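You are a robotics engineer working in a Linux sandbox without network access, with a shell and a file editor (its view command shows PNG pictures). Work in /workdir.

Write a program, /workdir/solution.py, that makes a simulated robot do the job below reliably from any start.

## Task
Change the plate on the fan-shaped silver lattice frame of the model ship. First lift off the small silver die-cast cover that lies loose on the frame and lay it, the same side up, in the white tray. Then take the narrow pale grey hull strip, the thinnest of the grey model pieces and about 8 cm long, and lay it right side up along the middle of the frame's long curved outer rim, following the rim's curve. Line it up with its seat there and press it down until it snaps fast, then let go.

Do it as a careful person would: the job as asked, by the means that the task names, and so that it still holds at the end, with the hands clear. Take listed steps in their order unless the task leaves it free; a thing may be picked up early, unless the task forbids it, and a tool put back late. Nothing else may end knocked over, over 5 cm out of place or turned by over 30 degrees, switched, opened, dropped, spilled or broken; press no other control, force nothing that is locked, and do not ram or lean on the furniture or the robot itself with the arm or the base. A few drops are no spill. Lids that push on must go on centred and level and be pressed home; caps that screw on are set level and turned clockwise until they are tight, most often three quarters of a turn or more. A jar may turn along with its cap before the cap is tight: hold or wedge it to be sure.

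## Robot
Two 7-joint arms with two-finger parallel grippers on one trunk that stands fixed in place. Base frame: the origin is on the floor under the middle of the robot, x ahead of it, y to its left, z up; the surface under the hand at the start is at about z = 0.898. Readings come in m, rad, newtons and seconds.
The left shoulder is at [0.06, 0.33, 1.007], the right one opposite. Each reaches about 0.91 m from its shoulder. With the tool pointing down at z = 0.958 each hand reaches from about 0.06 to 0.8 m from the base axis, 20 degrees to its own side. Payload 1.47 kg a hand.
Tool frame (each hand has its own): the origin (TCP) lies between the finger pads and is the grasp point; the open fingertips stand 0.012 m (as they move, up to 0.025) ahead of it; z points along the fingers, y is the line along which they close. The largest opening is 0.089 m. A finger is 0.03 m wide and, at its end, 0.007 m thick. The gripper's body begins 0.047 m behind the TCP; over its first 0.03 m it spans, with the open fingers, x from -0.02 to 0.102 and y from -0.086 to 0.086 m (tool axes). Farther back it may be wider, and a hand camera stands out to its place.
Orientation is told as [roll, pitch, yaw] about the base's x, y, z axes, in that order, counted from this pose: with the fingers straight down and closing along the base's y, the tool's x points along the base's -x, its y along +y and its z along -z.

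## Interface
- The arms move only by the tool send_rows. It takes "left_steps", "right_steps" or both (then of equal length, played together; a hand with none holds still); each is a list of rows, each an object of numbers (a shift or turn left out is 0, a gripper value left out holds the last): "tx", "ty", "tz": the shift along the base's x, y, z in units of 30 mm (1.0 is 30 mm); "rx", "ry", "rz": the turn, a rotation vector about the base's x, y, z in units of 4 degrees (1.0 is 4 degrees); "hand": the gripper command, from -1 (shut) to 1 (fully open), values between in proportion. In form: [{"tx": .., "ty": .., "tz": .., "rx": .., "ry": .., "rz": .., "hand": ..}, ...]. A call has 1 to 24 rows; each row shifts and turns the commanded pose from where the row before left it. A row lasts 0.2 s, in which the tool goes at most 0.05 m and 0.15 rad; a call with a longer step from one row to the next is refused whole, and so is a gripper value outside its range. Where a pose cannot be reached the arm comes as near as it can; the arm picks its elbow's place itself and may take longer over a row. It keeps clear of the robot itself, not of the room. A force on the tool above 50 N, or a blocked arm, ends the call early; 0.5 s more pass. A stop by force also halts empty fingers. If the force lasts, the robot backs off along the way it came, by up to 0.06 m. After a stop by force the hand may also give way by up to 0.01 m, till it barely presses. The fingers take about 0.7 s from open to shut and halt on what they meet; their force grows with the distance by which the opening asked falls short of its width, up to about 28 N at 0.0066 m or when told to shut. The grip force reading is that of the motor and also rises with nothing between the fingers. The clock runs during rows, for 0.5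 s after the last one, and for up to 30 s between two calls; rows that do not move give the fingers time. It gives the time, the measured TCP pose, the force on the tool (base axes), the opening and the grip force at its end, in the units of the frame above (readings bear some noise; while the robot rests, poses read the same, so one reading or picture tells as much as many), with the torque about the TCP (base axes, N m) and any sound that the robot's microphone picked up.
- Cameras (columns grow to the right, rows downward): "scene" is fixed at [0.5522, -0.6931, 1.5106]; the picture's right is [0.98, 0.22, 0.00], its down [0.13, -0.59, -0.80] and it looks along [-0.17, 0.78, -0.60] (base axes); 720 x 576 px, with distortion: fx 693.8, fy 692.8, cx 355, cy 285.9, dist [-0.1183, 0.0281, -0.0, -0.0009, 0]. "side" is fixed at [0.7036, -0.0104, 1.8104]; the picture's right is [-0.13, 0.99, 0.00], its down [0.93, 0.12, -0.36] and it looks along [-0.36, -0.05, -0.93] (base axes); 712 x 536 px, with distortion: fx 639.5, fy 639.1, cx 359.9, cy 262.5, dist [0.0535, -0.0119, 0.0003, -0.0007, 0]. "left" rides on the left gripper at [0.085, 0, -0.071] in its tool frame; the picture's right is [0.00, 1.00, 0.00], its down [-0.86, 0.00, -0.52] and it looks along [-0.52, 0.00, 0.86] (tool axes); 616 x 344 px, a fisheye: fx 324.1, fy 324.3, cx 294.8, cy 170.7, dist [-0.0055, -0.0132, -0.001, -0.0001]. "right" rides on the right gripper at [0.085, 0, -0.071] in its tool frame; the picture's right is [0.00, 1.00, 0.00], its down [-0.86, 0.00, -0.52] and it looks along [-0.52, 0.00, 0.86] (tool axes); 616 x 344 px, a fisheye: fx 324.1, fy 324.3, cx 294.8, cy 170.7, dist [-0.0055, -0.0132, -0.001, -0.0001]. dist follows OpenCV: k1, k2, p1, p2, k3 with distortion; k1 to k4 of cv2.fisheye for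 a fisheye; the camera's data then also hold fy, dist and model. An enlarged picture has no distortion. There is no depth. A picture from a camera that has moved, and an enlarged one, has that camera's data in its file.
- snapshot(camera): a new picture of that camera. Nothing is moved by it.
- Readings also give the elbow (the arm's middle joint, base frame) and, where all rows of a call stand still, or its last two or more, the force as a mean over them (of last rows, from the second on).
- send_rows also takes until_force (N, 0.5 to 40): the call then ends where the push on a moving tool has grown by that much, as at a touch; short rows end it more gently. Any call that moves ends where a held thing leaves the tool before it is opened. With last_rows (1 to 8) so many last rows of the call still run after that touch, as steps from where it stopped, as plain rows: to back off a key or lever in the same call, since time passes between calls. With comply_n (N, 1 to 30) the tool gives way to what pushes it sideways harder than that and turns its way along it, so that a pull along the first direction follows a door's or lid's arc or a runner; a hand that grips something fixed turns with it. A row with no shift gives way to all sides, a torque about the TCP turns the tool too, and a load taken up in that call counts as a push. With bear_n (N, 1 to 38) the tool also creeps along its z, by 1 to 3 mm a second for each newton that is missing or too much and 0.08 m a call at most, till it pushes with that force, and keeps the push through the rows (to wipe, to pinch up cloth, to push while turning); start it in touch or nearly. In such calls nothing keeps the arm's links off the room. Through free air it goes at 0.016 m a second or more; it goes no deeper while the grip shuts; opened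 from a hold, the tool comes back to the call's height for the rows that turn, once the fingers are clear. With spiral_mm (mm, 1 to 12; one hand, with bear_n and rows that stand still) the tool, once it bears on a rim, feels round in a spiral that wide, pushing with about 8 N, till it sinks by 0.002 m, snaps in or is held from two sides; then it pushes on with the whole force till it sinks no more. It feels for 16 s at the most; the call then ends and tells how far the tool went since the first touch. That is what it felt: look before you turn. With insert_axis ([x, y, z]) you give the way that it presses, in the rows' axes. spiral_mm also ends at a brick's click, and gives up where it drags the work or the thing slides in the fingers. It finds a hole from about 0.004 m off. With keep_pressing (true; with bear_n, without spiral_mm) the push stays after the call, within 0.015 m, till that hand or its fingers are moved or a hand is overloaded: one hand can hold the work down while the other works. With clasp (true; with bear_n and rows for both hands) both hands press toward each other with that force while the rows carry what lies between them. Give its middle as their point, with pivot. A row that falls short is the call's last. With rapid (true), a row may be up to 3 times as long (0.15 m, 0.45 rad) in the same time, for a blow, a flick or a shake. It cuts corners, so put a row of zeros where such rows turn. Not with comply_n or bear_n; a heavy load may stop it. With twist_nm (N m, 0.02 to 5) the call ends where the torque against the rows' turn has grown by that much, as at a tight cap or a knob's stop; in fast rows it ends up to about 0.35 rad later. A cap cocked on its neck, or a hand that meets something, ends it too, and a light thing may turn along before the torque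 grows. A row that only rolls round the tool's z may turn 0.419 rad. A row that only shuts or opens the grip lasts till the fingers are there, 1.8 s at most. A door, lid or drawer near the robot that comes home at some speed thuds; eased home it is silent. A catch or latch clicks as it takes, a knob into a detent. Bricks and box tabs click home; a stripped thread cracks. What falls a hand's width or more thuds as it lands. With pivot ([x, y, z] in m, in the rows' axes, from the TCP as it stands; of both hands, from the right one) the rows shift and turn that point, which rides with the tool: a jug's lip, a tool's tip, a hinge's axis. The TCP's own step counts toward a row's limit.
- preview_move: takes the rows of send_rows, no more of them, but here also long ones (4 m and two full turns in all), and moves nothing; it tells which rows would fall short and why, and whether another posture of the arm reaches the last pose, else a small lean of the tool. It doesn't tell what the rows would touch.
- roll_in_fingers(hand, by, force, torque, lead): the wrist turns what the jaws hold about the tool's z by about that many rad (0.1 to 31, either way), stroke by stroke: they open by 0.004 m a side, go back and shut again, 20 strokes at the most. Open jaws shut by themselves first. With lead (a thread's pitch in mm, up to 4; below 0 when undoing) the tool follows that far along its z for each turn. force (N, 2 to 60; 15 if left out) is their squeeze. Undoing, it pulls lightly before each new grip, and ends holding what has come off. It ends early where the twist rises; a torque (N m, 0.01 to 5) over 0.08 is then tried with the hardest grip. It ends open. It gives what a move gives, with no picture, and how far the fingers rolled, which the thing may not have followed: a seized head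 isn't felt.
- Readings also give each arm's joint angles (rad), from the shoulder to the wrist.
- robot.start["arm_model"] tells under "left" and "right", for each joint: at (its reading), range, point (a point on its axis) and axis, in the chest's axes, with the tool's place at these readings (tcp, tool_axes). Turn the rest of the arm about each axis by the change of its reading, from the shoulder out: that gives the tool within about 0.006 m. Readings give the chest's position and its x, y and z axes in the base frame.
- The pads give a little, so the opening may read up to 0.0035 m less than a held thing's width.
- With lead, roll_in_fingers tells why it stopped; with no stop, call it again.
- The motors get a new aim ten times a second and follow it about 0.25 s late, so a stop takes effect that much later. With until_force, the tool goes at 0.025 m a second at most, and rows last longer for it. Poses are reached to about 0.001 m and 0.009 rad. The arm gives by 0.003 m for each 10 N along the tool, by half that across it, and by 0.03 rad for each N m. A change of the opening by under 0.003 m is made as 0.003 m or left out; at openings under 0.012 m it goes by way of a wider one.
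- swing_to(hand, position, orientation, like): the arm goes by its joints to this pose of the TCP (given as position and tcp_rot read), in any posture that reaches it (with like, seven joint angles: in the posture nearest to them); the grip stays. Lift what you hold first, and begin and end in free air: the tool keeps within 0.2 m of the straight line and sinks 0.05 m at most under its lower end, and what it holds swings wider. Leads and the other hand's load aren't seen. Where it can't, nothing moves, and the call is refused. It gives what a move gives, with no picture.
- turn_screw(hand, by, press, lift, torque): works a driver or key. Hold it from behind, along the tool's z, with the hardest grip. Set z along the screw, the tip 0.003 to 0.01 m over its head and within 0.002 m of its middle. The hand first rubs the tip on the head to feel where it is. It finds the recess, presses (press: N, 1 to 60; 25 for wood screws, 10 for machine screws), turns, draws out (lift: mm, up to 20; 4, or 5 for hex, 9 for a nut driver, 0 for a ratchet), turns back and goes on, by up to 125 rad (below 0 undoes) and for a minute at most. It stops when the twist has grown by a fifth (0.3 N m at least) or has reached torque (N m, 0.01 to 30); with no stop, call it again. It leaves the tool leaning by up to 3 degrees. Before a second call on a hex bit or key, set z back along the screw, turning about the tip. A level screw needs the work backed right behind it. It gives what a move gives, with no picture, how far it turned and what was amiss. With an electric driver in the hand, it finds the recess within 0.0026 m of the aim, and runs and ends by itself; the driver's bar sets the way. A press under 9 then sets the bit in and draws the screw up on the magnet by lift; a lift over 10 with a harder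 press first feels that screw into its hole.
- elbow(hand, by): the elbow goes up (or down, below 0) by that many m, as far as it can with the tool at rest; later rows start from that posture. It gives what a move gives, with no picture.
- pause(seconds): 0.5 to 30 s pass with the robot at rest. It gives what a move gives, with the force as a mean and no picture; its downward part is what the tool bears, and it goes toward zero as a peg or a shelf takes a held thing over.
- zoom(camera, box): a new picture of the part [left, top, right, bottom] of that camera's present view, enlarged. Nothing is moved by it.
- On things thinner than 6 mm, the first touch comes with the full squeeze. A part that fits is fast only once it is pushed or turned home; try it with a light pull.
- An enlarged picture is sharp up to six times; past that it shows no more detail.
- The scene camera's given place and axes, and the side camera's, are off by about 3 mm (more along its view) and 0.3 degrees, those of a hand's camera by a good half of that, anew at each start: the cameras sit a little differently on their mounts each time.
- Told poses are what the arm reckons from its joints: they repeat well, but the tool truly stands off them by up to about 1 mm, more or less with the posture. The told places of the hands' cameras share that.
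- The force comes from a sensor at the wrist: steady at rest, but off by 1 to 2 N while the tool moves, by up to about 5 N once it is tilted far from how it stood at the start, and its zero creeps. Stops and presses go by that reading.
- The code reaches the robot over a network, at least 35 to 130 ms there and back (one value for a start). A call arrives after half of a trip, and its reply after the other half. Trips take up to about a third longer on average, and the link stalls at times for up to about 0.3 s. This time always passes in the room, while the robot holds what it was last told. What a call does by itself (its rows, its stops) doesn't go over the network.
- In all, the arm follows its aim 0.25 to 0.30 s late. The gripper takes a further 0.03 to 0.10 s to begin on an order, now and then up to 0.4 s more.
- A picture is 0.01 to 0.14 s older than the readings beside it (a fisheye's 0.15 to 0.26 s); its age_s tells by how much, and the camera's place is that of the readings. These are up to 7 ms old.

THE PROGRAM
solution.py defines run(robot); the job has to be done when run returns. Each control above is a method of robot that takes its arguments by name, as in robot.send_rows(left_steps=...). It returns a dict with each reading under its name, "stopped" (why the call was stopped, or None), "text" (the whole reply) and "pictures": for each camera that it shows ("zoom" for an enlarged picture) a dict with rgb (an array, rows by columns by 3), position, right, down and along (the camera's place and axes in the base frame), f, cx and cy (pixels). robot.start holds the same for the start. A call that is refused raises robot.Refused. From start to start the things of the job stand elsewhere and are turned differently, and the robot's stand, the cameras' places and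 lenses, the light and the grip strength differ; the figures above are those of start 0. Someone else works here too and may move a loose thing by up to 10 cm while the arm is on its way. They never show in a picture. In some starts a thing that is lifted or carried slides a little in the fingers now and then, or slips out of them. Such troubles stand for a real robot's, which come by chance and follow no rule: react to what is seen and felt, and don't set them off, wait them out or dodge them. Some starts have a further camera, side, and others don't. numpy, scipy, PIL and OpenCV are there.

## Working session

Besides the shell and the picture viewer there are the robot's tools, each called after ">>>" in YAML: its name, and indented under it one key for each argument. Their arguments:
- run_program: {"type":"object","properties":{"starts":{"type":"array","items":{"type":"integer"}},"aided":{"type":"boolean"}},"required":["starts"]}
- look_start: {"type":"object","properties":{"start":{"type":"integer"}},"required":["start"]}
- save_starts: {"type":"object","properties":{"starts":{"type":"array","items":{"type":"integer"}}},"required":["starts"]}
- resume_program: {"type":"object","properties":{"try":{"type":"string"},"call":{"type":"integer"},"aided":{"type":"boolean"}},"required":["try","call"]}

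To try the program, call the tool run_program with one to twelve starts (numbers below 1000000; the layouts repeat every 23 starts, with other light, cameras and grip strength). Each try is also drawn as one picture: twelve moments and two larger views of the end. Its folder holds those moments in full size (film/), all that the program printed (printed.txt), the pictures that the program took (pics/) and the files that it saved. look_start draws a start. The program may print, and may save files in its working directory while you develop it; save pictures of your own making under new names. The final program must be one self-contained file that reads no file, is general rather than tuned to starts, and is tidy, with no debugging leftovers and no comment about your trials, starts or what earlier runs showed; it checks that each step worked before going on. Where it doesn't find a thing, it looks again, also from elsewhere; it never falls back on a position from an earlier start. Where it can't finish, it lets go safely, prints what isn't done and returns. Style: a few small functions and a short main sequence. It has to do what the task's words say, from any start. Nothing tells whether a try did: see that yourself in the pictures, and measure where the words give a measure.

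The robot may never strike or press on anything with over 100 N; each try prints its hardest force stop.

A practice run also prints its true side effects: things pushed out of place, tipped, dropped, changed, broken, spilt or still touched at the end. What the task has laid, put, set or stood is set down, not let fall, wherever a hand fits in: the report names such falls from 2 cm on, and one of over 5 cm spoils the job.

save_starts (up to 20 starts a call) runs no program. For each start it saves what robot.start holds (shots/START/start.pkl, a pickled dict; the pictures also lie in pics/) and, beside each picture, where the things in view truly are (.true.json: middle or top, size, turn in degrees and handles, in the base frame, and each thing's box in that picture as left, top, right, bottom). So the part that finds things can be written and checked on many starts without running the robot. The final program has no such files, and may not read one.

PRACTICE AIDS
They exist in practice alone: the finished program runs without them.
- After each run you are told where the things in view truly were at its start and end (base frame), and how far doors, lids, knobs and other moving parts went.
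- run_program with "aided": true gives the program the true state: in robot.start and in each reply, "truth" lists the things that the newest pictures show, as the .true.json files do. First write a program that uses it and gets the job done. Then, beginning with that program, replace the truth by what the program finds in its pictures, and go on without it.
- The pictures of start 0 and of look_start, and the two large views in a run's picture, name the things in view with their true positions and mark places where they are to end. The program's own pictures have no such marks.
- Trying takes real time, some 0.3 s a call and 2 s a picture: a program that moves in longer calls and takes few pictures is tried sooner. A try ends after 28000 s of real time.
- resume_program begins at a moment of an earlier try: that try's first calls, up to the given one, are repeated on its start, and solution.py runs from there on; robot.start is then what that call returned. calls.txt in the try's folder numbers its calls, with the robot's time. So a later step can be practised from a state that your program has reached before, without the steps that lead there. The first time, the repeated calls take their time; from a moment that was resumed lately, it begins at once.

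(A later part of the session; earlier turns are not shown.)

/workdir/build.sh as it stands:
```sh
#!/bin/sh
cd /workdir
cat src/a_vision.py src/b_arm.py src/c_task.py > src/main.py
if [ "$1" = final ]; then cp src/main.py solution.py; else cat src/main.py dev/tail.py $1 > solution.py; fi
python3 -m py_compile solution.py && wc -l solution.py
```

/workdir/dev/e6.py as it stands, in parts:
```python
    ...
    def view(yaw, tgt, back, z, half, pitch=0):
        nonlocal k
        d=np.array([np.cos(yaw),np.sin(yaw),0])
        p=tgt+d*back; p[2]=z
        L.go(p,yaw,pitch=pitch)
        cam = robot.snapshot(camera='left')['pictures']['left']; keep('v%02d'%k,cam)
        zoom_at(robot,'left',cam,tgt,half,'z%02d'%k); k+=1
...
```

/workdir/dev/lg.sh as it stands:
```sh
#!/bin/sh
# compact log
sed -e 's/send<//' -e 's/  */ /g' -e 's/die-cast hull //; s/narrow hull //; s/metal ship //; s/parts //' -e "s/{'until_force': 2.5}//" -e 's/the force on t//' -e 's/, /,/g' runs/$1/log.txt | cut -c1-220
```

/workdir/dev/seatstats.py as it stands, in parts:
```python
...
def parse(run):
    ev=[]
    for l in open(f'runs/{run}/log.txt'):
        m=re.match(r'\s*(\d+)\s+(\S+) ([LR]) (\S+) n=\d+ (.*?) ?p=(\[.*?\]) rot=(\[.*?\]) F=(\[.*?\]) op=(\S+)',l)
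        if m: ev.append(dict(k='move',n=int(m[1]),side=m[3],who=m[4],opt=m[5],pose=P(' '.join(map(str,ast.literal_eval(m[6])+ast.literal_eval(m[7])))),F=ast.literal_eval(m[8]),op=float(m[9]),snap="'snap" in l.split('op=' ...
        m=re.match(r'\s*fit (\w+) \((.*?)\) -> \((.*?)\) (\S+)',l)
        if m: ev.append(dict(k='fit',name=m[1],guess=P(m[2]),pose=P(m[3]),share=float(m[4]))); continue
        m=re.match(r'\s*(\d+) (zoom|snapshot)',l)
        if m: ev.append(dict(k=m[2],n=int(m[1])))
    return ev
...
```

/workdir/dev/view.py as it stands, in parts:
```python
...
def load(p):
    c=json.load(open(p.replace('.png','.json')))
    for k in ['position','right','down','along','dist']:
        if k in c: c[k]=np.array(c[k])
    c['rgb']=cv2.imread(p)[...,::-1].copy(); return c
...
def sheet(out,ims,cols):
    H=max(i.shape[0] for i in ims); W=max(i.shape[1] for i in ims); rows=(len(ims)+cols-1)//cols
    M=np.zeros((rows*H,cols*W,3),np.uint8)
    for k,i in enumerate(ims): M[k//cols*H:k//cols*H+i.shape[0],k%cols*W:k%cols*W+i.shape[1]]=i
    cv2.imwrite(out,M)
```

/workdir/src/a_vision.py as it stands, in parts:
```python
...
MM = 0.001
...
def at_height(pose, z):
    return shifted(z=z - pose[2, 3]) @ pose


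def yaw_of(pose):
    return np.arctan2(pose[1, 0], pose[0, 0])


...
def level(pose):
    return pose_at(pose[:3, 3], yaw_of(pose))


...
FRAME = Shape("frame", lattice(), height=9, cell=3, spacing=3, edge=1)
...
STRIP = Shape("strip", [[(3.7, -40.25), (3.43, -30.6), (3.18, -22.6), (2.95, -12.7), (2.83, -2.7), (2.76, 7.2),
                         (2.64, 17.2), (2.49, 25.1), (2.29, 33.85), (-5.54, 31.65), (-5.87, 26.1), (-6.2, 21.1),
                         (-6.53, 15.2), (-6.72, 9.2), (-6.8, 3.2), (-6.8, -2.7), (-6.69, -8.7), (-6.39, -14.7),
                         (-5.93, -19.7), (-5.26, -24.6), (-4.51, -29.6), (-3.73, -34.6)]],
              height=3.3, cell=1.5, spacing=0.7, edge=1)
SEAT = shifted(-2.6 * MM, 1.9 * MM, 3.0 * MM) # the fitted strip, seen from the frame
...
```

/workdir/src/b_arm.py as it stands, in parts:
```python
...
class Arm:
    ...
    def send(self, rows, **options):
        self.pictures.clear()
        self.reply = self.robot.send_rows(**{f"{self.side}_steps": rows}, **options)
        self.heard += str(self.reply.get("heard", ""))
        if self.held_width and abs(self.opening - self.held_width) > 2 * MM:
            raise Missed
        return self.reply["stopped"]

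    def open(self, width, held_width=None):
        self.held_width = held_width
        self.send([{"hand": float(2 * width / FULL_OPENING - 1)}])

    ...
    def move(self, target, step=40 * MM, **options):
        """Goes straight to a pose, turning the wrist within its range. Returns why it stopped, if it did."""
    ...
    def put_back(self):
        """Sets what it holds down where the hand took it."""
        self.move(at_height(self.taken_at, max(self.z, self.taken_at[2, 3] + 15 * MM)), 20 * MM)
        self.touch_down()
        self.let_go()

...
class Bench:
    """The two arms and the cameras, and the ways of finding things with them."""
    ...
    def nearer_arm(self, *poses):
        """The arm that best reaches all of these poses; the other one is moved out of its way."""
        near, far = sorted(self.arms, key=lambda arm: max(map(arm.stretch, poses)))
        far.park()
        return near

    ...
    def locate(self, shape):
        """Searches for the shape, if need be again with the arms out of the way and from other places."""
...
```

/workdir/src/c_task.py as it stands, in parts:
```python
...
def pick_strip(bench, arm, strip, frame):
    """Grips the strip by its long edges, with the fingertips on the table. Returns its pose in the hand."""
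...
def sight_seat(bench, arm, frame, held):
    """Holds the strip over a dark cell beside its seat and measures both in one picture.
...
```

```bash
cd /workdir && dev/lg.sh 019_start1 | awk '/^108 /{f=1} f' | cut -c1-200 | head -120
```

```text
108 227.4 L move n=1 p=[535.6,-36.0,983.0] rot=[0.1,-0.4,95.1] F=[-0.1,-0.2,0.2] op=15.3 g=0 
109 228.9 L open n=1 p=[535.7,-36.1,983.2] rot=[0.1,-0.4,95.1] F=[-0.2,0.4,0.5] op=88.7 g=0 
110 229.7 L move n=1 p=[535.2,-36.4,1016.3] rot=[-0.1,-0.2,95.0] F=[0.2,0.0,-0.2] op=88.4 g=0 
111 snapshot {'camera': 'scene'}
 find strip (524.7 23.0 902.3 | -0.02 0.03 -3.10) 0.74
112 snapshot {'camera': 'right'}
 find strip (558.1 -159.9 901.0 | -0.03 -0.03 161.62) 0.70
113 snapshot {'camera': 'left'}
 find strip (467.1 58.9 900.1 | 0.00 -0.04 -54.99) 0.51
114 snapshot {'camera': 'side'}
 find strip (484.5 63.2 901.0 | 0.00 0.00 124.20) 0.64
 find frame (578.4 -41.2 910.2 | -0.28 0.02 5.60) 0.74
 find frame (568.9 -48.7 906.8 | 0.05 -0.04 5.67) 0.79
 find frame (572.2 -43.1 906.0 | 0.11 -0.06 5.68) 0.74
 find frame None 0.00
115 239.7 L move n=1 p=[535.8,-36.1,1049.6] rot=[-0.2,-0.1,95.0] F=[-0.1,0.2,0.5] op=88.7 g=0 
116 243.1 L move n=14 p=[330.4,449.6,1167.6] rot=[0.1,-0.1,0.0] F=[0.5,-0.1,-0.2] op=88.7 g=0 
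117 245.0 R open n=1 p=[330.5,-449.1,1167.5] rot=[-0.3,-0.1,-0.1] F=[-0.4,0.0,0.0] op=23.5 g=0 
118 248.8 R move n=14 p=[525.1,23.1,956.8] rot=[-0.1,0.0,-93.0] F=[0.0,0.0,0.5] op=23.5 g=0 
119 zoom {'camera': 'right','box': [167,124,427,254]}
 find strip (521.2 24.6 905.8 | -0.03 0.01 0.58) 0.63
120 250.3 R move n=3 p=[518.8,24.2,934.7] rot=[-0.2,-0.1,-89.6] F=[-0.1,-0.1,0.3] op=23.5 g=0 
121 251.5 R touch_down n=22  p=[518.9,24.2,934.2] rot=[-0.2,-0.1,-89.6] F=[-0.3,-0.3,0.7] op=24.1 g=0 STOP  
122 252.3 R pick_strip n=1 p=[519.0,24.2,934.3] rot=[-0.2,-0.1,-89.6] F=[-0.3,-0.3,0.4] op=24.1 g=0 
123 253.3 R open n=1 p=[519.2,24.3,934.2] rot=[-0.2,-0.1,-89.6] F=[-0.8,0.2,2.0] op=6.1 g=1 
 TRUE strip ([0.52,0.021,0.908],-93.0,12)
124 254.4 R open n=1 p=[519.4,24.0,934.7] rot=[-0.1,-0.2,-89.6] F=[0.4,-0.3,1.7] op=15.3 g=0 
 TRUE strip ([0.52,0.021,0.907],-95.0,14)
125 255.8 R move n=4 p=[519.0,23.8,948.6] rot=[-0.2,-0.1,-89.6] F=[0.0,0.0,-0.3] op=15.3 g=0 
126 256.6 R move n=1 p=[518.7,24.3,983.3] rot=[0.0,0.0,-89.5] F=[0.0,0.2,0.2] op=15.3 g=0 
127 258.0 R open n=1 p=[519.1,24.4,983.2] rot=[0.1,0.0,-89.5] F=[-0.1,0.1,0.3] op=88.7 g=0 
128 259.6 R move n=1 p=[519.0,24.3,1017.3] rot=[0.1,0.0,-89.5] F=[0.1,0.0,0.0] op=88.7 g=0 
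129 snapshot {'camera': 'scene'}
 find strip (525.0 24.3 902.3 | -0.02 0.02 -8.15) 0.75
130 snapshot {'camera': 'right'}
 find strip (520.2 26.3 906.7 | -0.02 -0.00 -4.30) 0.74
131 snapshot {'camera': 'left'}
 find strip (523.4 28.1 902.4 | -0.01 -0.04 4.76) 0.79
132 snapshot {'camera': 'side'}
 find strip (839.7 -2.2 901.3 | -0.00 0.00 18.70) 0.61
 find frame (578.3 -40.9 910.3 | -0.25 0.03 5.65) 0.66
 find frame (571.3 -42.7 905.3 | 0.08 -0.00 5.68) 0.59
 find frame (570.4 -40.2 908.1 | -0.19 -0.13 5.64) 0.68
 find frame (466.5 -95.5 907.0 | 0.00 -0.00 156.13) 0.07
133 271.1 R open n=1 p=[519.2,24.4,1018.0] rot=[0.1,0.0,-89.5] F=[-0.2,-0.3,0.2] op=23.5 g=0 
134 272.3 R move n=2 p=[523.3,28.0,955.8] rot=[0.0,0.1,-85.1] F=[0.3,-0.2,-0.2] op=23.5 g=0 
135 zoom {'camera': 'right','box': [167,125,427,255]}
 find strip (519.8 27.4 908.2 | -0.06 0.00 -3.88) 0.64
136 273.8 R move n=3 p=[517.9,27.3,935.3] rot=[-0.2,-0.2,-93.8] F=[0.0,-0.3,0.4] op=23.5 g=0 
137 275.6 R touch_down n=23  p=[518.1,27.3,932.0] rot=[-0.1,-0.2,-93.8] F=[0.1,-0.4,0.6] op=24.1 g=0 STOP  
 TRUE strip ([0.519,0.021,0.907],-95.0,14)
138 276.8 R touch_down n=19  p=[518.5,27.4,932.0] rot=[-0.1,-0.2,-93.8] F=[0.0,-0.4,0.4] op=24.1 g=0 STOP  
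 TRUE strip ([0.519,0.02,0.907],-97.0,14)
139 277.6 R pick_strip n=1 p=[518.1,27.5,931.9] rot=[0.0,-0.2,-93.8] F=[0.7,-0.7,1.7] op=24.1 g=0 
 TRUE strip ([0.519,0.02,0.907],-98.0,14)
140 278.9 R open n=1 p=[517.9,27.8,931.8] rot=[0.1,-0.3,-93.8] F=[0.1,-0.7,3.3] op=9.2 g=19 
 TRUE strip ([0.518,0.02,0.907],-98.0,14)
141 280.7 R move n=3 p=[517.9,27.4,941.3] rot=[0.1,-0.2,-94.0] F=[0.2,-0.1,0.2] op=9.2 g=15 
 TRUE strip ([0.518,0.02,0.916],-98.0,14)
142 282.1 R move n=4 p=[538.6,-41.1,942.6] rot=[-0.2,-0.1,-84.4] F=[-0.2,0.0,0.3] op=9.2 g=15 
 TRUE strip ([0.539,-0.048,0.918],-88.0,14)
143 snapshot {'camera': 'right'}
 TRUE strip ([0.539,-0.049,0.918],-88.0,14)
 fit frame (570.4 -40.2 908.1 | 0.00 0.00 5.64) -> (570.7 -43.3 905.2 | -0.05 0.03 5.74) 0.58
144 zoom {'camera': 'right','box': [173,169,433,299]}
 TRUE strip ([0.539,-0.048,0.918],-88.0,14)
 fit frame (570.7 -43.3 905.2 | -0.05 0.03 5.74) -> (571.3 -43.6 905.2 | -0.03 0.02 5.69) 0.31
 fit strip (540.4 -41.1 919.0 | 0.11 0.34 5.52) -> (539.4 -41.9 917.8 | 0.10 0.35 2.45) 0.54
145 283.6 R move n=3 p=[567.2,-41.3,939.2] rot=[-0.1,0.1,-81.0] F=[-0.1,-0.1,0.2] op=9.2 g=16 
 TRUE strip ([0.568,-0.048,0.914],-84.0,10)
146 284.6 R move n=1 p=[568.2,-41.3,938.6] rot=[0.0,0.2,-81.0] F=[-0.2,-0.4,1.6] op=9.2 g=16 
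 TRUE strip ([0.569,-0.048,0.914],-84.0,7)
147 286.4 R touch_down n=10  p=[568.0,-41.2,935.8] rot=[0.0,0.1,-81.0] F=[-1.0,0.0,3.3] op=0.3 g=0 STOP  
 TRUE strip ([0.568,-0.048,0.91],-81.0,0)
148 287.5 R open n=1 p=[567.9,-41.2,935.9] rot=[0.1,0.0,-81.0] F=[0.0,-0.4,3.2] op=8.8 g=0 
 TRUE strip ([0.57,-0.048,0.91],-81.0,0)
149 288.9 R move n=4 p=[568.0,-41.9,949.8] rot=[0.0,0.1,-81.0] F=[-0.2,0.3,-0.2] op=8.8 g=0 
 TRUE strip ([0.569,-0.048,0.91],-81.0,0)
150 289.9 R move n=1 p=[567.6,-40.9,983.6] rot=[0.1,0.1,-81.0] F=[-0.1,-0.2,0.1] op=8.8 g=0 
151 291.3 R open n=1 p=[567.6,-41.1,983.2] rot=[0.0,0.1,-81.0] F=[-0.1,-0.1,-0.1] op=88.7 g=0 
152 292.2 R move n=1 p=[567.5,-41.1,1017.8] rot=[0.1,0.1,-81.0] F=[0.0,-0.1,0.6] op=88.7 g=0 
153 snapshot {'camera': 'scene'}
 find strip (571.9 -58.1 902.7 | -0.06 0.04 9.26) 0.87
154 snapshot {'camera': 'right'}
 find strip (568.6 -44.9 909.4 | -0.05 0.00 9.65) 0.78
155 snapshot {'camera': 'left'}
 find strip (577.6 -55.9 902.9 | -0.05 -0.04 10.09) 0.86
156 snapshot {'camera': 'side'}
 find strip (474.9 53.5 901.0 | -0.00 -0.00 -55.17) 0.63
 find frame (577.8 -41.0 910.1 | -0.28 0.05 5.76) 0.74
 find frame (570.8 -43.4 904.9 | 0.04 0.13 5.80) 0.68
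 find frame (570.2 -40.4 907.9 | -0.19 -0.12 5.75) 0.72
 find frame (521.7 88.2 908.1 | 0.00 0.04 35.80) 0.32
157 302.6 R open n=1 p=[567.5,-41.1,1017.4] rot=[0.0,0.1,-81.0] F=[-0.1,-0.1,0.4] op=23.5 g=0 
158 303.8 R move n=2 p=[572.2,-57.7,955.8] rot=[0.2,-0.3,-80.9] F=[0.2,-0.3,0.3] op=23.5 g=0 
159 zoom {'camera': 'right','box': [166,126,426,256]}
 find strip (569.3 -45.8 909.1 | -0.05 -0.00 9.38) 0.78
160 305.1 R move n=1 p=[572.1,-58.3,969.3] rot=[0.2,-0.3,-81.0] F=[0.1,-0.6,0.1] op=23.5 g=0 
161 305.9 R move n=1 p=[569.3,-46.1,955.7] rot=[-0.2,0.0,-80.5] F=[0.0,0.0,0.3] op=23.5 g=0 
162 zoom {'camera': 'right','box': [168,133,428,263]}
 find strip (569.3 -45.3 909.6 | -0.01 0.00 9.42) 0.77
163 307.4 R move n=3 p=[567.2,-45.0,934.4] rot=[-0.3,0.0,-80.4] F=[0.1,-0.3,0.2] op=23.5 g=0 
164 309.2 R touch_down n=22  p=[567.9,-45.1,931.7] rot=[-0.2,0.0,-80.4] F=[-0.6,-0.5,0.7] op=23.5 g=0 STOP  
165 310.5 R touch_down n=19  p=[567.9,-45.1,931.7] rot=[-0.3,0.0,-80.4] F=[-0.4,-0.3,0.4] op=23.5 g=0 STOP  
166 312.1 R pick_strip n=1 p=[567.8,-45.1,931.6] rot=[-0.2,0.0,-80.4] F=[-0.4,-0.5,2.4] op=23.5 g=1 
167 313.8 R open n=1 p=[567.9,-45.0,931.6] rot=[0.0,0.1,-80.8] F=[0.2,0.6,3.8] op=9.5 g=17 
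 TRUE strip ([0.569,-0.048,0.91],-82.0,0)
168 315.8 R move n=3 p=[567.3,-44.3,941.4] rot=[-0.1,0.1,-80.8] F=[-0.3,-0.3,0.2] op=9.5 g=17 
 TRUE strip ([0.568,-0.048,0.919],-82.0,0)
169 316.9 R move n=2 p=[547.2,-42.2,942.9] rot=[0.0,0.0,-84.3] F=[0.0,0.0,0.5] op=9.5 g=17 
 TRUE strip ([0.548,-0.045,0.921],-85.0,0)
170 snapshot {'camera': 'right'}
 TRUE strip ([0.548,-0.045,0.92],-85.0,0)
 fit frame (577.8 -41.0 910.1 | 0.00 0.00 5.76) -> (571.0 -42.8 905.6 | 0.12 0.07 5.88) 0.59
171 317.9 R move n=1 p=[539.2,-44.1,941.1] rot=[-0.1,0.0,-84.3] F=[-0.2,-0.2,0.0] op=9.5 g=16 
 TRUE strip ([0.54,-0.047,0.919],-85.0,0)
172 snapshot {'camera': 'right'}
 fit frame (571.0 -42.8 905.6 | 0.12 0.07 5.88) -> (570.1 -43.6 905.0 | 0.10 0.07 5.82) 0.57
173 zoom {'camera': 'right','box': [171,172,431,302]}
 fit frame (570.1 -43.6 905.0 | 0.10 0.07 5.82) -> (571.3 -43.3 905.1 | 0.11 0.06 5.93) 0.32
```

```bash
cd /workdir && python3 - <<'E'
exec(open('dev/view.py').read())
ims=[cv2.imread(f'runs/019_start1/pics/{n}.png') for n in ('048_zoom','059_zoom','058_left','096_zoom')]
print([i.shape for i in ims])
sheet('m0.png',ims,2)
E
```

```text
[(616, 616, 3), (616, 616, 3), (344, 616, 3), (616, 616, 3)]
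```

View /workdir/m0.png

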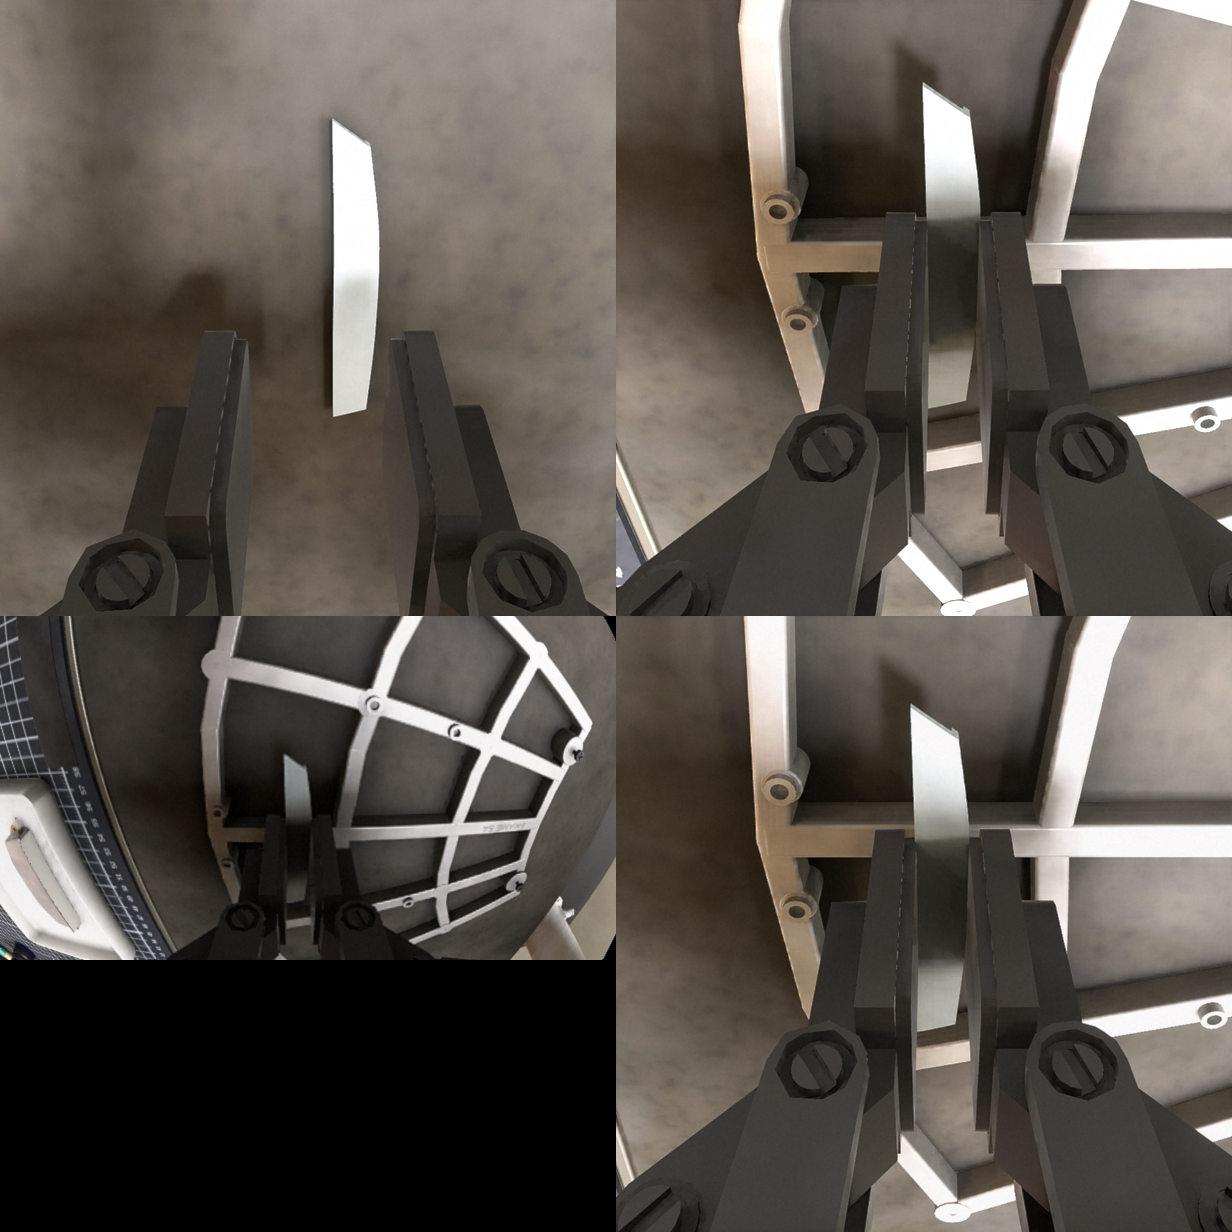

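```bash
cd /workdir && dev/lg.sh 019_start1 | awk '/^173 /{f=1} f' | cut -c1-200 | head -50; sed -i 's/who=m\[4\]/who=m[4].replace("send<","")/' dev/seatstats.py; python3 dev/seatstats.py 019_start1 019_start6 019_start7 019_start8 019_start9
```

```text
173 zoom {'camera': 'right','box': [171,172,431,302]}
 fit frame (570.1 -43.6 905.0 | 0.10 0.07 5.82) -> (571.3 -43.3 905.1 | 0.11 0.06 5.93) 0.32
 fit strip (540.5 -44.5 919.1 | -0.12 0.12 5.98) -> (540.0 -43.7 919.5 | -0.14 0.11 4.86) 0.67
174 319.4 R move n=3 p=[568.3,-41.9,936.5] rot=[0.4,-0.2,-83.3] F=[-0.6,-0.2,0.0] op=9.5 g=17 
 TRUE strip ([0.569,-0.045,0.915],-84.0,1)
175 320.2 R move n=1 p=[567.8,-42.6,934.6] rot=[-0.1,0.1,-83.2] F=[0.2,-0.2,0.1] op=9.5 g=16 
 TRUE strip ([0.568,-0.046,0.913],-84.0,0)
176 322.0 R touch_down n=9  p=[567.9,-42.4,931.8] rot=[-0.1,0.1,-83.3] F=[-0.1,-0.4,0.4] op=9.5 g=17 STOP  
 TRUE strip ([0.569,-0.046,0.91],-84.0,0)
177 323.3 R touch_down n=7  p=[567.7,-42.2,931.7] rot=[-0.2,0.1,-83.3] F=[-0.5,-0.4,0.5] op=9.5 g=17 STOP  
 TRUE frame ([0.482,-0.053,0.903],-84.0,0)
 TRUE strip ([0.568,-0.046,0.91],-84.0,0)
178 324.7 R press_home n=4 {'bear_n': 14} p=[568.0,-42.0,931.6] rot=[0.0,0.2,-83.3] F=[-5.8,-3.5,14.5] op=9.5 g=16 
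 TRUE strip ([0.569,-0.045,0.91],-84.0,0)
179 337.4 R press_home n=2 {'bear_n': 14,'spiral_mm': 2} p=[569.5,-50.5,932.0] rot=[0.6,0.5,-82.3] F=[1.1,-1.0,8.2] op=9.5 g=16 {'the right tool went since the first touch': [0.0016,-0.0084,0.0004]}
 TRUE frame ([0.484,-0.056,0.903],-87.0,0)
 TRUE strip ([0.571,-0.053,0.91],-83.0,1)
180 338.6 R move n=3 p=[567.0,-50.2,934.9] rot=[-0.1,0.3,-83.3] F=[-0.3,-0.2,0.3] op=9.5 g=16 
 TRUE frame ([0.482,-0.057,0.903],-87.0,0)
 TRUE strip ([0.568,-0.053,0.913],-84.0,0)
181 339.8 R move n=2 p=[540.3,-45.3,941.9] rot=[0.1,-0.3,-83.3] F=[-0.2,0.0,0.0] op=9.5 g=17 
 TRUE strip ([0.541,-0.049,0.92],-84.0,1)
182 snapshot {'camera': 'right'}
 fit frame (571.3 -43.3 905.1 | 0.11 0.06 5.93) -> (571.3 -52.0 905.7 | 0.12 0.04 3.04) 0.61
183 340.7 R move n=1 p=[541.1,-51.6,943.0] rot=[-0.3,0.0,-85.8] F=[-0.5,-0.2,0.4] op=9.5 g=16 
 TRUE strip ([0.542,-0.055,0.921],-87.0,0)
184 snapshot {'camera': 'right'}
 TRUE strip ([0.541,-0.055,0.921],-87.0,0)
 fit frame (571.3 -52.0 905.7 | 0.12 0.04 3.04) -> (570.0 -51.3 906.0 | 0.07 -0.02 3.16) 0.60
185 zoom {'camera': 'right','box': [170,171,430,301]}
 fit frame (570.0 -51.3 906.0 | 0.07 -0.02 3.16) -> (570.7 -51.1 905.9 | 0.12 -0.04 3.00) 0.29
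 fit strip (541.8 -51.2 921.4 | -0.15 0.28 3.37) -> (541.5 -50.9 921.7 | -0.18 0.28 3.11) 0.67
186 342.3 R move n=3 p=[568.3,-51.0,937.0] rot=[0.2,0.2,-86.3] F=[-0.5,0.0,0.3] op=9.5 g=17 
 TRUE strip ([0.569,-0.054,0.915],-87.0,0)
187 343.1 R move n=1 p=[566.8,-49.2,934.1] rot=[0.3,0.1,-85.8] F=[-0.2,-0.3,0.1] op=9.5 g=17 
 TRUE strip ([0.568,-0.052,0.912],-87.0,0)
188 344.9 R touch_down n=8  p=[566.7,-49.6,931.6] rot=[0.2,0.1,-85.8] F=[-0.3,-0.3,1.0] op=9.5 g=16 STOP  
 TRUE frame ([0.482,-0.056,0.903],-86.0,0)
 TRUE strip ([0.567,-0.053,0.91],-87.0,0)
189 346.3 R touch_down n=6  p=[566.7,-49.5,931.6] rot=[0.2,0.1,-85.8] F=[-0.3,-0.3,1.1] op=9.5 g=17 STOP  
190 347.8 R press_home n=4 {'bear_n': 14} p=[567.5,-49.2,931.6] rot=[0.3,0.2,-85.8] F=[-5.3,-3.3,14.9] op=9.5 g=17 
 TRUE strip ([0.568,-0.052,0.91],-87.0,0)
191 364.6 R press_home n=2 {'bear_n': 14,'spiral_mm': 2} p=[566.6,-49.6,931.8] rot=[0.4,0.0,-86.3] F=[-0.8,-4.0,9.9] op=9.5 g=16 {'the right tool went since the first touch': [-0.0008,-0.0005,0.0001]}
 TRUE frame ([0.481,-0.058,0.903],-85.0,0)
 TRUE strip ([0.567,-0.053,0.91],-87.0,0)
192 365.9 R move n=3 p=[563.9,-46.6,934.6] rot=[0.0,0.2,-85.6] F=[-0.2,0.0,0.0] op=9.5 g=17 
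 TRUE frame ([0.48,-0.057,0.903],-85.0,0)
 TRUE strip ([0.565,-0.05,0.913],-87.0,0)
193 367.0 R move n=2 p=[540.7,-52.3,942.7] rot=[-0.3,-0.3,-85.7] F=[-0.1,-0.1,-0.1] op=9.5 g=17 
 TRUE strip ([0.541,-0.056,0.921],-87.0,1)
019_start1 L fit height - known height -0.10
     touch_down   strip in frame -3.19  2.07 yaw  0.24  dz 11.1 F [0.2, -0.4, 0.7] 
     touch_down   strip in frame -3.19  1.97 yaw  0.24  dz 11.1 F [0.6, -0.2, 1.0] 
     press_home   strip in frame -2.87  1.94 yaw  0.24  dz 10.9 F [-5.5, 2.8, 14.9] 
     press_home   strip in frame -3.79  2.24 yaw -0.26  dz 10.1 F [0.5, -1.6, 7.6] 
019_start1 L fit height - known height 0.40
     touch_down   strip in frame -2.89  1.65 yaw -0.41  dz 10.8 F [-0.1, -0.2, 0.1] 
     touch_down   strip in frame -2.89  1.72 yaw -0.41  dz 10.6 F [0.2, -0.2, 0.3] 
     press_home   strip in frame -2.38  1.53 yaw -0.41  dz 10.3 F [-3.4, 1.0, 14.1] 
     press_home   strip in frame -1.32  0.63 yaw -1.51  dz 9.9 F [0.3, 0.1, 8.2] 
019_start1 L fit height - known height 1.70
     touch_down   strip in frame -2.29  1.37 yaw -0.08  dz 10.1 F [0.3, 0.4, 1.0] 
     touch_down   strip in frame -2.19  1.26 yaw -0.08  dz 10.1 F [0.1, 0.5, 1.2] 
     press_home   strip in frame -1.99  1.09 yaw -0.08  dz 9.8 F [-3.1, 2.1, 13.5] 
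     press_home   strip in frame -0.20  0.67 yaw -0.98  dz 9.4 F [0.2, 1.3, 7.6] 
019_start1 L fit height - known height 2.40
     touch_down   strip in frame -2.46  1.56 yaw -0.01  dz 9.6 F [-0.2, -0.2, 0.7] 
     touch_down   strip in frame -2.37  1.46 yaw -0.01  dz 9.5 F [-0.3, 0.2, 0.7] 
     press_home   strip in frame -2.01  1.14 yaw -0.11  dz 9.2 F [-3.3, 1.7, 13.5] 
     press_home   strip in frame -0.95  3.02 yaw -0.11  dz 9.2 F [-2.9, 2.8, 10.7] 
     touch_down   strip in frame -110.89 251.35 yaw -4.81  dz 0.2 F [0.2, -0.1, 0.5] 
     touch_down   strip in frame -110.79 251.34 yaw -4.81  dz 0.2 F [0.0, 0.2, 0.4] 
     touch_down   strip in frame -112.30 250.57 yaw -6.11  dz 0.3 F [0.0, 0.0, 0.6] 
     touch_down   strip in frame -112.30 250.57 yaw -6.11  dz 0.3 F [-0.2, 0.1, 0.7] 
     touch_down   strip in frame -48.54 72.15 yaw 176.49  dz 11.8 F [-0.3, -0.3, 0.7] 
     touch_down   strip in frame -49.14 75.29 yaw 172.29  dz 9.6 F [0.1, -0.4, 0.6] 
     touch_down   strip in frame -48.74 75.37 yaw 172.29  dz 9.6 F [0.0, -0.4, 0.4] 
019_start1 R fit height - known height 7.50
     touch_down   strip in frame -2.20  1.98 yaw  0.16  dz 4.0 F [-1.0, 0.0, 3.3] 
     touch_down   strip in frame -2.76 -1.94 yaw  0.76  dz -0.1 F [-0.6, -0.5, 0.7] 
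     touch_down   strip in frame -2.80 -1.94 yaw  0.76  dz -0.1 F [-0.4, -0.3, 0.4] 
019_start1 R fit height - known height 10.60
     touch_down   strip in frame -2.46  1.61 yaw -0.07  dz 0.2 F [-0.1, -0.4, 0.4] 
     touch_down   strip in frame -2.67  1.83 yaw -0.07  dz 0.1 F [-0.5, -0.4, 0.5] 
     press_home   strip in frame -2.28  2.04 yaw -0.07  dz 0.0 F [-5.8, -3.5, 14.5] 
     press_home   strip in frame -1.45 -6.43 yaw  0.92  dz 0.4 F [1.1, -1.0, 8.2] 
019_start1 R fit height - known height 10.10
     touch_down   strip in frame -3.29  2.43 yaw  0.11  dz 0.0 F [-0.3, -0.3, 1.0] 
     touch_down   strip in frame -3.29  2.53 yaw  0.11  dz 0.0 F [-0.3, -0.3, 1.1] 
     press_home   strip in frame -2.44  2.82 yaw  0.11  dz 0.0 F [-5.3, -3.3, 14.9] 
     press_home   strip in frame -3.31  2.39 yaw -0.39  dz 0.2 F [-0.8, -4.0, 9.9] 
019_start1 R fit height - known height 11.00
     touch_down   strip in frame -2.75  1.41 yaw  0.13  dz 0.0 F [-0.2, -0.4, 0.6] 
     touch_down   strip in frame -2.74  1.51 yaw  0.13  dz 0.0 F [-0.1, -0.3, 0.6] 
     press_home   strip in frame -2.37  1.81 yaw  0.13  dz -0.1 F [-4.8, -2.3, 14.4] 
     press_home   strip in frame -2.27  2.64 yaw -0.37  dz 0.1 F [-1.8, -3.7, 9.3] 
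019_start1 R fit height - known height 11.40
     touch_down   strip in frame -2.57  1.72 yaw  0.05  dz 0.1 F [-0.6, -0.2, 0.2] 
     touch_down   strip in frame -2.43  1.71 yaw  0.05  dz 0.1 F [-1.1, -0.6, 2.2] 
     press_home   strip in frame -2.09  1.81 yaw  0.05  dz -0.1 F [-6.3, -3.6, 14.8] 
     press_home   strip in frame -1.26  2.31 yaw  0.05  dz 0.2 F [-3.2, -4.2, 9.4] 
     touch_down   strip in frame  1.38  3.07 yaw  1.65  dz 0.0 F [0.2, -0.4, 0.7] 
     touch_down   strip in frame  1.38  3.07 yaw  1.65  dz 0.0 F [0.1, -0.5, 0.7] 
019_start6 R fit height - known height 0.30
     touch_down   strip in frame -2.27  1.78 yaw -0.20  dz 10.9 F [0.2, 0.0, 0.9] 
     touch_down   strip in frame -2.21  1.88 yaw -0.20  dz 10.9 F [0.2, -0.1, 1.2] 
     press_home   strip in frame -1.89  2.05 yaw -0.20  dz 10.6 F [-3.9, -1.7, 14.6] 
     press_home   strip in frame -2.65  1.94 yaw -0.11  dz 9.6 F [-0.7, -0.3, 1.3] SNAP
019_start7 R fit height - known height -0.60
     touch_down   strip in frame -2.30  2.28 yaw  0.32  dz 11.1 F [-0.1, -0.2, 1.2] 
     touch_down   strip in frame -2.30  2.28 yaw  0.32  dz 11.0 F [-0.2, -0.2, 1.1] 
     press_home   strip in frame -1.90  2.61 yaw  0.22  dz 10.7 F [-4.9, -3.5, 14.5] 
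     press_home   strip in frame -3.68  1.49 yaw  0.21  dz 9.5 F [-1.1, -0.2, 1.4] SNAP
019_start8 L fit height - known height 0.60
     touch_down   strip in frame -2.68  1.24 yaw  0.10  dz 10.8 F [0.1, -0.3, 1.2] 
     touch_down   strip in frame -2.52  1.14 yaw  0.10  dz 10.7 F [0.2, -0.1, 1.5] 
     press_home   strip in frame -2.30  0.67 yaw  0.10  dz 9.3 F [-3.4, 2.1, 13.0] SNAP
019_start9 R fit height - known height 1.00
     touch_down   strip in frame -2.07  1.57 yaw -0.37  dz 10.6 F [-0.4, 0.2, 0.6] 
     touch_down   strip in frame -2.27  1.37 yaw -0.37  dz 10.6 F [-0.2, 0.3, 0.4] 
     press_home   strip in frame -1.74  1.66 yaw -0.47  dz 10.3 F [-5.2, -1.0, 14.2] 
     press_home   strip in frame -1.70  2.44 yaw -0.27  dz 9.5 F [-1.0, 0.1, 1.1] SNAP
```

```bash
cd /workdir && python3 - <<'E'
import json,glob
for s in (0,1,6,9):
    for f in sorted(glob.glob(f'shots/{s}/pics/*scene.true.json')):
        t=json.load(open(f))
        t=t if isinstance(t,list) else t.get('things',t)
        for x in t:
            if any(k in x['name'] for k in ('strip','frame')): print(s,x)
E
ls shots
```

```text
0 {'name': 'metal ship frame', 'centre': [0.42, -0.1, 0.903], 'size': [0.289, 0.188, 0.012], 'yaw': -90.0, 'tilt': 0, 'foot_top_z': [0.898, 0.909], 'box': [267, 311, 433, 485]}
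0 {'name': 'narrow hull strip', 'centre': [0.349, 0.148, 0.899], 'size': [0.074, 0.01, 0.003], 'yaw': -90.0, 'tilt': 0, 'foot_top_z': [0.897, 0.901], 'box': [339, 249, 354, 276]}
0 {'name': 'port frame screw', 'centre': [0.339, -0.056, 0.913], 'moves': 'turns', 'axis': [0.0, 0.0, -1.0], 'pivot': [0.339, -0.056, 0.912], 'now': -0.0, 'shut_open': [0.0, 3240.0]}
0 {'name': 'starboard frame screw', 'centre': [0.339, -0.144, 0.913], 'moves': 'turns', 'axis': [0.0, 0.0, -1.0], 'pivot': [0.339, -0.144, 0.912], 'now': -0.0, 'shut_open': [0.0, 3240.0], 'box': [279, 387, 284, 392]}
0 {'name': 'strip of black tape', 'centre': [0.549, -0.211, 0.9], 'size': [0.156, 0.022, 0.0], 'yaw': -90.0, 'tilt': 0, 'foot_top_z': [0.9, 0.901], 'box': [429, 417, 466, 534]}
1 {'name': 'metal ship frame', 'centre': [0.482, -0.05, 0.903], 'size': [0.289, 0.188, 0.012], 'yaw': -90.0, 'tilt': 0, 'foot_top_z': [0.898, 0.909], 'box': [237, 303, 380, 418]}
1 {'name': 'narrow hull strip', 'centre': [0.449, 0.198, 0.899], 'size': [0.074, 0.01, 0.003], 'yaw': -90.0, 'tilt': 0, 'foot_top_z': [0.897, 0.901], 'box': [384, 431, 418, 472]}
1 {'name': 'starboard frame screw', 'centre': [0.401, -0.094, 0.913], 'moves': 'turns', 'axis': [0.0, 0.0, -1.0], 'pivot': [0.401, -0.094, 0.912], 'now': -0.0, 'shut_open': [0.0, 3240.0]}
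1 {'name': 'strip of black tape', 'centre': [0.649, -0.161, 0.9], 'size': [0.156, 0.022, 0.0], 'yaw': -90.0, 'tilt': 0, 'foot_top_z': [0.9, 0.901], 'box': [166, 306, 197, 361]}
6 {'name': 'metal ship frame', 'centre': [0.472, -0.1, 0.903], 'size': [0.289, 0.188, 0.012], 'yaw': -90.0, 'tilt': 0, 'foot_top_z': [0.898, 0.909], 'box': [156, 276, 337, 427]}
6 {'name': 'narrow hull strip', 'centre': [0.399, 0.148, 0.899], 'size': [0.074, 0.01, 0.003], 'yaw': -90.0, 'tilt': 0, 'foot_top_z': [0.897, 0.901], 'box': [422, 378, 473, 407]}
6 {'name': 'strip of black tape', 'centre': [0.599, -0.211, 0.9], 'size': [0.156, 0.022, 0.0], 'yaw': -90.0, 'tilt': 0, 'foot_top_z': [0.9, 0.901], 'box': [93, 338, 188, 404]}
9 {'name': 'metal ship frame', 'centre': [0.449, -0.1, 0.903], 'size': [0.289, 0.188, 0.012], 'yaw': -90.0, 'tilt': 0, 'foot_top_z': [0.898, 0.909], 'box': [277, 273, 405, 382]}
9 {'name': 'narrow hull strip', 'centre': [0.399, 0.148, 0.899], 'size': [0.074, 0.01, 0.003], 'yaw': -90.0, 'tilt': 0, 'foot_top_z': [0.897, 0.901], 'box': [444, 373, 477, 401]}
9 {'name': 'strip of black tape', 'centre': [0.599, -0.211, 0.9], 'size': [0.156, 0.022, 0.0], 'yaw': -90.0, 'tilt': 0, 'foot_top_z': [0.9, 0.901], 'box': [221, 295, 278, 349]}
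0
1
10
11
2
3
4
5
6
7
8
9
```

```bash
cd /workdir && for r in 015_start1 015_start2 015_start3 015_start4 016_start1 016_start2 016_start3 016_start5 016_start6 016_start7 019_start6 019_start7 019_start8 019_start9; do echo == $r; dev/lg.sh $r | grep -n -B3 -A2 -E "bear_n" | grep -v TRUE | cut -c1-230; done
```

```text
== 015_start1
== 015_start2
== 015_start3
== 015_start4
79- 38 66.1 R touch_down n=9  p=[475.1,-158.8,933.0] rot=[0.3,0.1,-89.0] F=[0.0,-0.7,1.0] op=9.7 g=18 STOP  
81- 39 67.4 R touch_down n=6  p=[475.2,-158.7,933.0] rot=[0.3,0.1,-89.0] F=[-0.5,-0.6,1.6] op=9.7 g=19 STOP  
82: 40 68.8 R press_home n=4 {'bear_n': 14} p=[475.6,-158.5,932.7] rot=[0.6,0.2,-89.1] F=[-4.9,-2.1,14.5] op=9.7 g=19 
84: 41 71.9 R press_home n=2 {'bear_n': 14,'spiral_mm': 2} p=[476.2,-157.4,931.6] rot=[0.3,0.2,-89.0] F=[-0.5,-0.8,1.8] op=9.7 g=19 STOP it sank and bears again,or is held from two sides; the commanded pose is now the measu
== 016_start1
90- 44 74.5 L touch_down n=8  p=[567.0,-47.6,933.2] rot=[-0.2,0.1,91.2] F=[0.2,-0.7,0.4] op=9.5 g=16 STOP  
92- 45 76.0 L touch_down n=6  p=[567.4,-47.8,933.2] rot=[0.1,0.0,91.2] F=[-0.4,-0.2,0.8] op=9.5 g=16 STOP  
93: 46 77.4 L press_home n=4 {'bear_n': 14} p=[566.9,-47.4,931.7] rot=[-0.2,0.3,91.2] F=[-3.4,2.0,12.8] op=9.5 g=16 {'heard': 'snap'}
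95- 47 78.9 L open n=1 p=[566.8,-47.3,931.7] rot=[-0.1,0.2,91.2] F=[0.0,-0.1,1.0] op=19.0 g=0 
== 016_start2
== 016_start3
== 016_start5
== 016_start6
== 016_start7
== 019_start6
102- 50 81.5 R touch_down n=7  p=[557.2,-98.2,933.7] rot=[-0.1,-0.2,91.4] F=[0.2,-0.1,1.2] op=9.7 g=19 STOP  
103: 51 82.9 R press_home n=4 {'bear_n': 14} p=[557.4,-98.2,933.4] rot=[-0.4,-0.6,91.4] F=[-3.9,-1.7,14.6] op=9.7 g=19 
105: 52 85.7 R press_home n=2 {'bear_n': 14,'spiral_mm': 2} p=[556.4,-98.2,932.4] rot=[-1.0,-0.3,91.5] F=[-0.7,-0.3,1.3] op=9.7 g=19 STOP it sank and bears again,or is held from two sides; the commanded pose is now the measu
107- 53 86.7 R open n=1 p=[556.4,-98.2,932.5] rot=[-1.0,-0.3,91.5] F=[0.1,-0.1,0.7] op=18.9 g=0 
== 019_start7
116- 60 96.0 R touch_down n=9  p=[373.4,-145.7,933.6] rot=[-0.3,0.1,-88.8] F=[-0.1,-0.2,1.2] op=9.6 g=18 STOP  
118- 61 97.3 R touch_down n=6  p=[373.4,-145.7,933.5] rot=[-0.3,0.1,-88.8] F=[-0.2,-0.2,1.1] op=9.6 g=19 STOP  
119: 62 98.7 R press_home n=4 {'bear_n': 14} p=[373.8,-145.4,933.2] rot=[-0.3,0.2,-88.9] F=[-4.9,-3.5,14.5] op=9.6 g=19 
121: 63 100.9 R press_home n=2 {'bear_n': 14,'spiral_mm': 2} p=[371.7,-146.7,932.0] rot=[0.6,0.7,-88.9] F=[-1.1,-0.2,1.4] op=9.6 g=19 STOP it sank and bears again,or is held from two sides; the commanded pose is now the meas
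== 019_start8
115- 59 99.1 L touch_down n=9  p=[475.2,2.8,933.7] rot=[-0.1,0.0,91.4] F=[0.1,-0.3,1.2] op=9.5 g=19 STOP  
117- 60 100.3 L touch_down n=7  p=[475.4,2.7,933.6] rot=[0.0,0.0,91.4] F=[0.2,-0.1,1.5] op=9.5 g=19 STOP  
118: 61 101.7 L press_home n=4 {'bear_n': 14} p=[475.5,2.3,932.2] rot=[-0.3,0.2,91.4] F=[-3.4,2.1,13.0] op=9.5 g=19 {'heard': 'snap'}
120- 62 103.1 L open n=1 p=[475.4,2.6,932.0] rot=[-0.2,0.2,91.4] F=[0.2,-0.3,0.1] op=18.7 g=0 
== 019_start9
112- 57 98.3 R touch_down n=7  p=[534.4,-95.9,933.0] rot=[0.1,-0.1,-89.5] F=[-0.2,0.3,0.4] op=9.6 g=19 STOP  
114: 58 99.7 R press_home n=4 {'bear_n': 14} p=[534.9,-95.7,932.7] rot=[0.2,0.2,-89.6] F=[-5.2,-1.0,14.2] op=9.6 g=19 
116: 59 102.8 R press_home n=2 {'bear_n': 14,'spiral_mm': 2} p=[535.0,-94.8,931.9] rot=[0.0,-0.2,-89.4] F=[-1.0,0.1,1.1] op=9.6 g=19 STOP it sank and bears again,or is held from two sides; the commanded pose is now the measu
118- 60 103.9 R open n=1 p=[535.0,-94.8,931.9] rot=[0.1,-0.2,-89.4] F=[-0.2,-0.1,0.2] op=18.9 g=0 
```

```bash
cd /workdir && cat > dev/x_prec.py <<'E'

def _run(robot):
    bench=Bench(robot)
    strip, frame = bench.locate(STRIP), bench.locate(FRAME)
    arm = bench.nearer_arm(strip, frame)
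    held=pick_strip(bench, arm, strip, frame)
    frame,held=sight_seat(bench,arm,frame,held)
    goal=level(frame @ SEAT @ np.linalg.inv(held))
    arm.move(at_height(goal, goal[2,3]+8*MM),10*MM)
    out=[]
    rng=np.random.default_rng(0)
    def trial(name,d,n=1,pad=0,**o):
        a=arm.pose
        arm.send([dict(tx=float(d[0]/30/n),ty=float(d[1]/30/n),tz=float(d[2]/30/n),rz=float(d[3]/4/n))]*n+[{}]*pad,**o)
        b=arm.pose
        got=np.r_[(b[:3,3]-a[:3,3])*1000,np.degrees(yaw_of(b)-yaw_of(a))]
        out.append((name,np.array(d,float),got))
    for name,size,kw in [('zero',0,{}),('plain.3',.3,{}),('plain1',1,{}),('force.3',.3,dict(until_force=3)),('force1',1,dict(until_force=3)),('rows4',1,dict(n=4)),('pad',1,dict(pad=3)),('force3',3,dict(until_force=3,n=3)),('comply',1,dict(comply_n=5))]:
        for k in range(4):
            d=np.r_[rng.normal(size=2)*size,0,rng.normal()*size*0.4]
            trial(name,d,**kw); trial(name,-d,**kw)
    import pickle; pickle.dump(out,open('prec.pkl','wb'))
    arm.put_back()
E
./build.sh dev/x_prec.py
```

```text
694 solution.py
```

>>> run_program:
  starts: [1]
  aided: true

```text
start 1: the program ran to its end; ended at 114 s after 92 calls; force stops 0; side effects: none; picture: runs/020_start1/film.png
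truly, at the start (base frame, m): die-cast hull cover middle [0.513, -0.051, 0.912], turned -90.0 degrees; parts tray top [0.72, 0.0, 0.903], turned -90.0 degrees; metal ship frame middle [0.482, -0.05, 0.903], turned -90.0 degrees; narrow hull strip middle [0.449, 0.198, 0.899], turned -90.0 degrees; starboard frame screw middle [0.401, -0.094, 0.913], turned to -0.0 degrees (shut 0.0, open 3240.0); phone middle [0.695, 0.293, 0.906], turned -96.0 degrees; tweezers middle [0.696, 0.13, 0.905], turned -21.0 degrees; tweezers leg middle [0.691, 0.138, 0.905], turned to -0.0 degrees (shut 0.0, open 5.0); strip of black tape middle [0.649, -0.161, 0.9], turned -90.0 degrees; cable clip middle [0.657, 0.405, 0.906], turned -62.0 degrees; remote number 9 key middle [0.751, 0.21, 0.917], slid to -0.0 (shut 0.0, open 0.001); remote number 8 key middle [0.754, 0.22, 0.917], slid to -0.0 (shut 0.0, open 0.001); remote number 7 key middle [0.757, 0.231, 0.917], slid to -0.0 (shut 0.0, open 0.001); remote number 6 key middle [0.761, 0.207, 0.917], slid to -0.0 (shut 0.0, open 0.001); remote number 5 key middle [0.764, 0.217, 0.917], slid to -0.0 (shut 0.0, open 0.001); remote number 4 key middle [0.767, 0.227, 0.917], slid to -0.0 (shut 0.0, open 0.001)
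truly, at the end (base frame, m): die-cast hull cover middle [0.504, -0.07, 0.912], turned -101.0 degrees; parts tray top [0.72, 0.0, 0.903], turned -90.0 degrees; metal ship frame middle [0.482, -0.05, 0.903], turned -90.0 degrees; narrow hull strip middle [0.449, 0.199, 0.899], turned -91.0 degrees; port frame screw middle [0.401, -0.006, 0.913], turned to 0.0 degrees (shut 0.0, open 3240.0); tweezers middle [0.696, 0.13, 0.905], turned -21.0 degrees; tweezers leg middle [0.691, 0.138, 0.905], turned to -0.0 degrees (shut 0.0, open 5.0); phone middle [0.695, 0.293, 0.906], turned -96.0 degrees; cable clip middle [0.657, 0.405, 0.906], turned -62.0 degrees; starboard frame screw middle [0.401, -0.094, 0.913], turned to 0.0 degrees (shut 0.0, open 3240.0); remote number 9 key middle [0.751, 0.21, 0.917], slid to -0.0 (shut 0.0, open 0.001); remote number 8 key middle [0.754, 0.22, 0.917], slid to -0.0 (shut 0.0, open 0.001); remote number 7 key middle [0.757, 0.231, 0.917], slid to -0.0 (shut 0.0, open 0.001); remote number 6 key middle [0.761, 0.207, 0.917], slid to -0.0 (shut 0.0, open 0.001); remote number 5 key middle [0.764, 0.217, 0.917], slid to -0.0 (shut 0.0, open 0.001); measuring cup middle [0.764, 0.16, 0.916], turned -90.0 degrees
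truly, parts that move: starboard frame screw turns from 0 (shut) to 3240 (open) degrees: -0 at the start, -0 to -0 on the way, 0 at the end; tweezers leg turns from 0 (shut) to 5 (open) degrees: -0 at the start, -0 to -0 on the way, -0 at the end; remote number 9 key slides from 0 (shut) to 1 (open) mm: -0 at the start, -0 to -0 on the way, -0 at the end; remote number 8 key slides from 0 (shut) to 1 (open) mm: -0 at the start, -0 to -0 on the way, -0 at the end; remote number 7 key slides from 0 (shut) to 1 (open) mm: -0 at the start, -0 to -0 on the way, -0 at the end; remote number 6 key slides from 0 (shut) to 1 (open) mm: -0 at the start, -0 to -0 on the way, -0 at the end; remote number 5 key slides from 0 (shut) to 1 (open) mm: -0 at the start, -0 to -0 on the way, -0 at the end; remote number 4 key slides from 0 (shut) to 1 (open) mm: -0 at the start, -0 to -0 on the way, -0 at the end
slips 0
```

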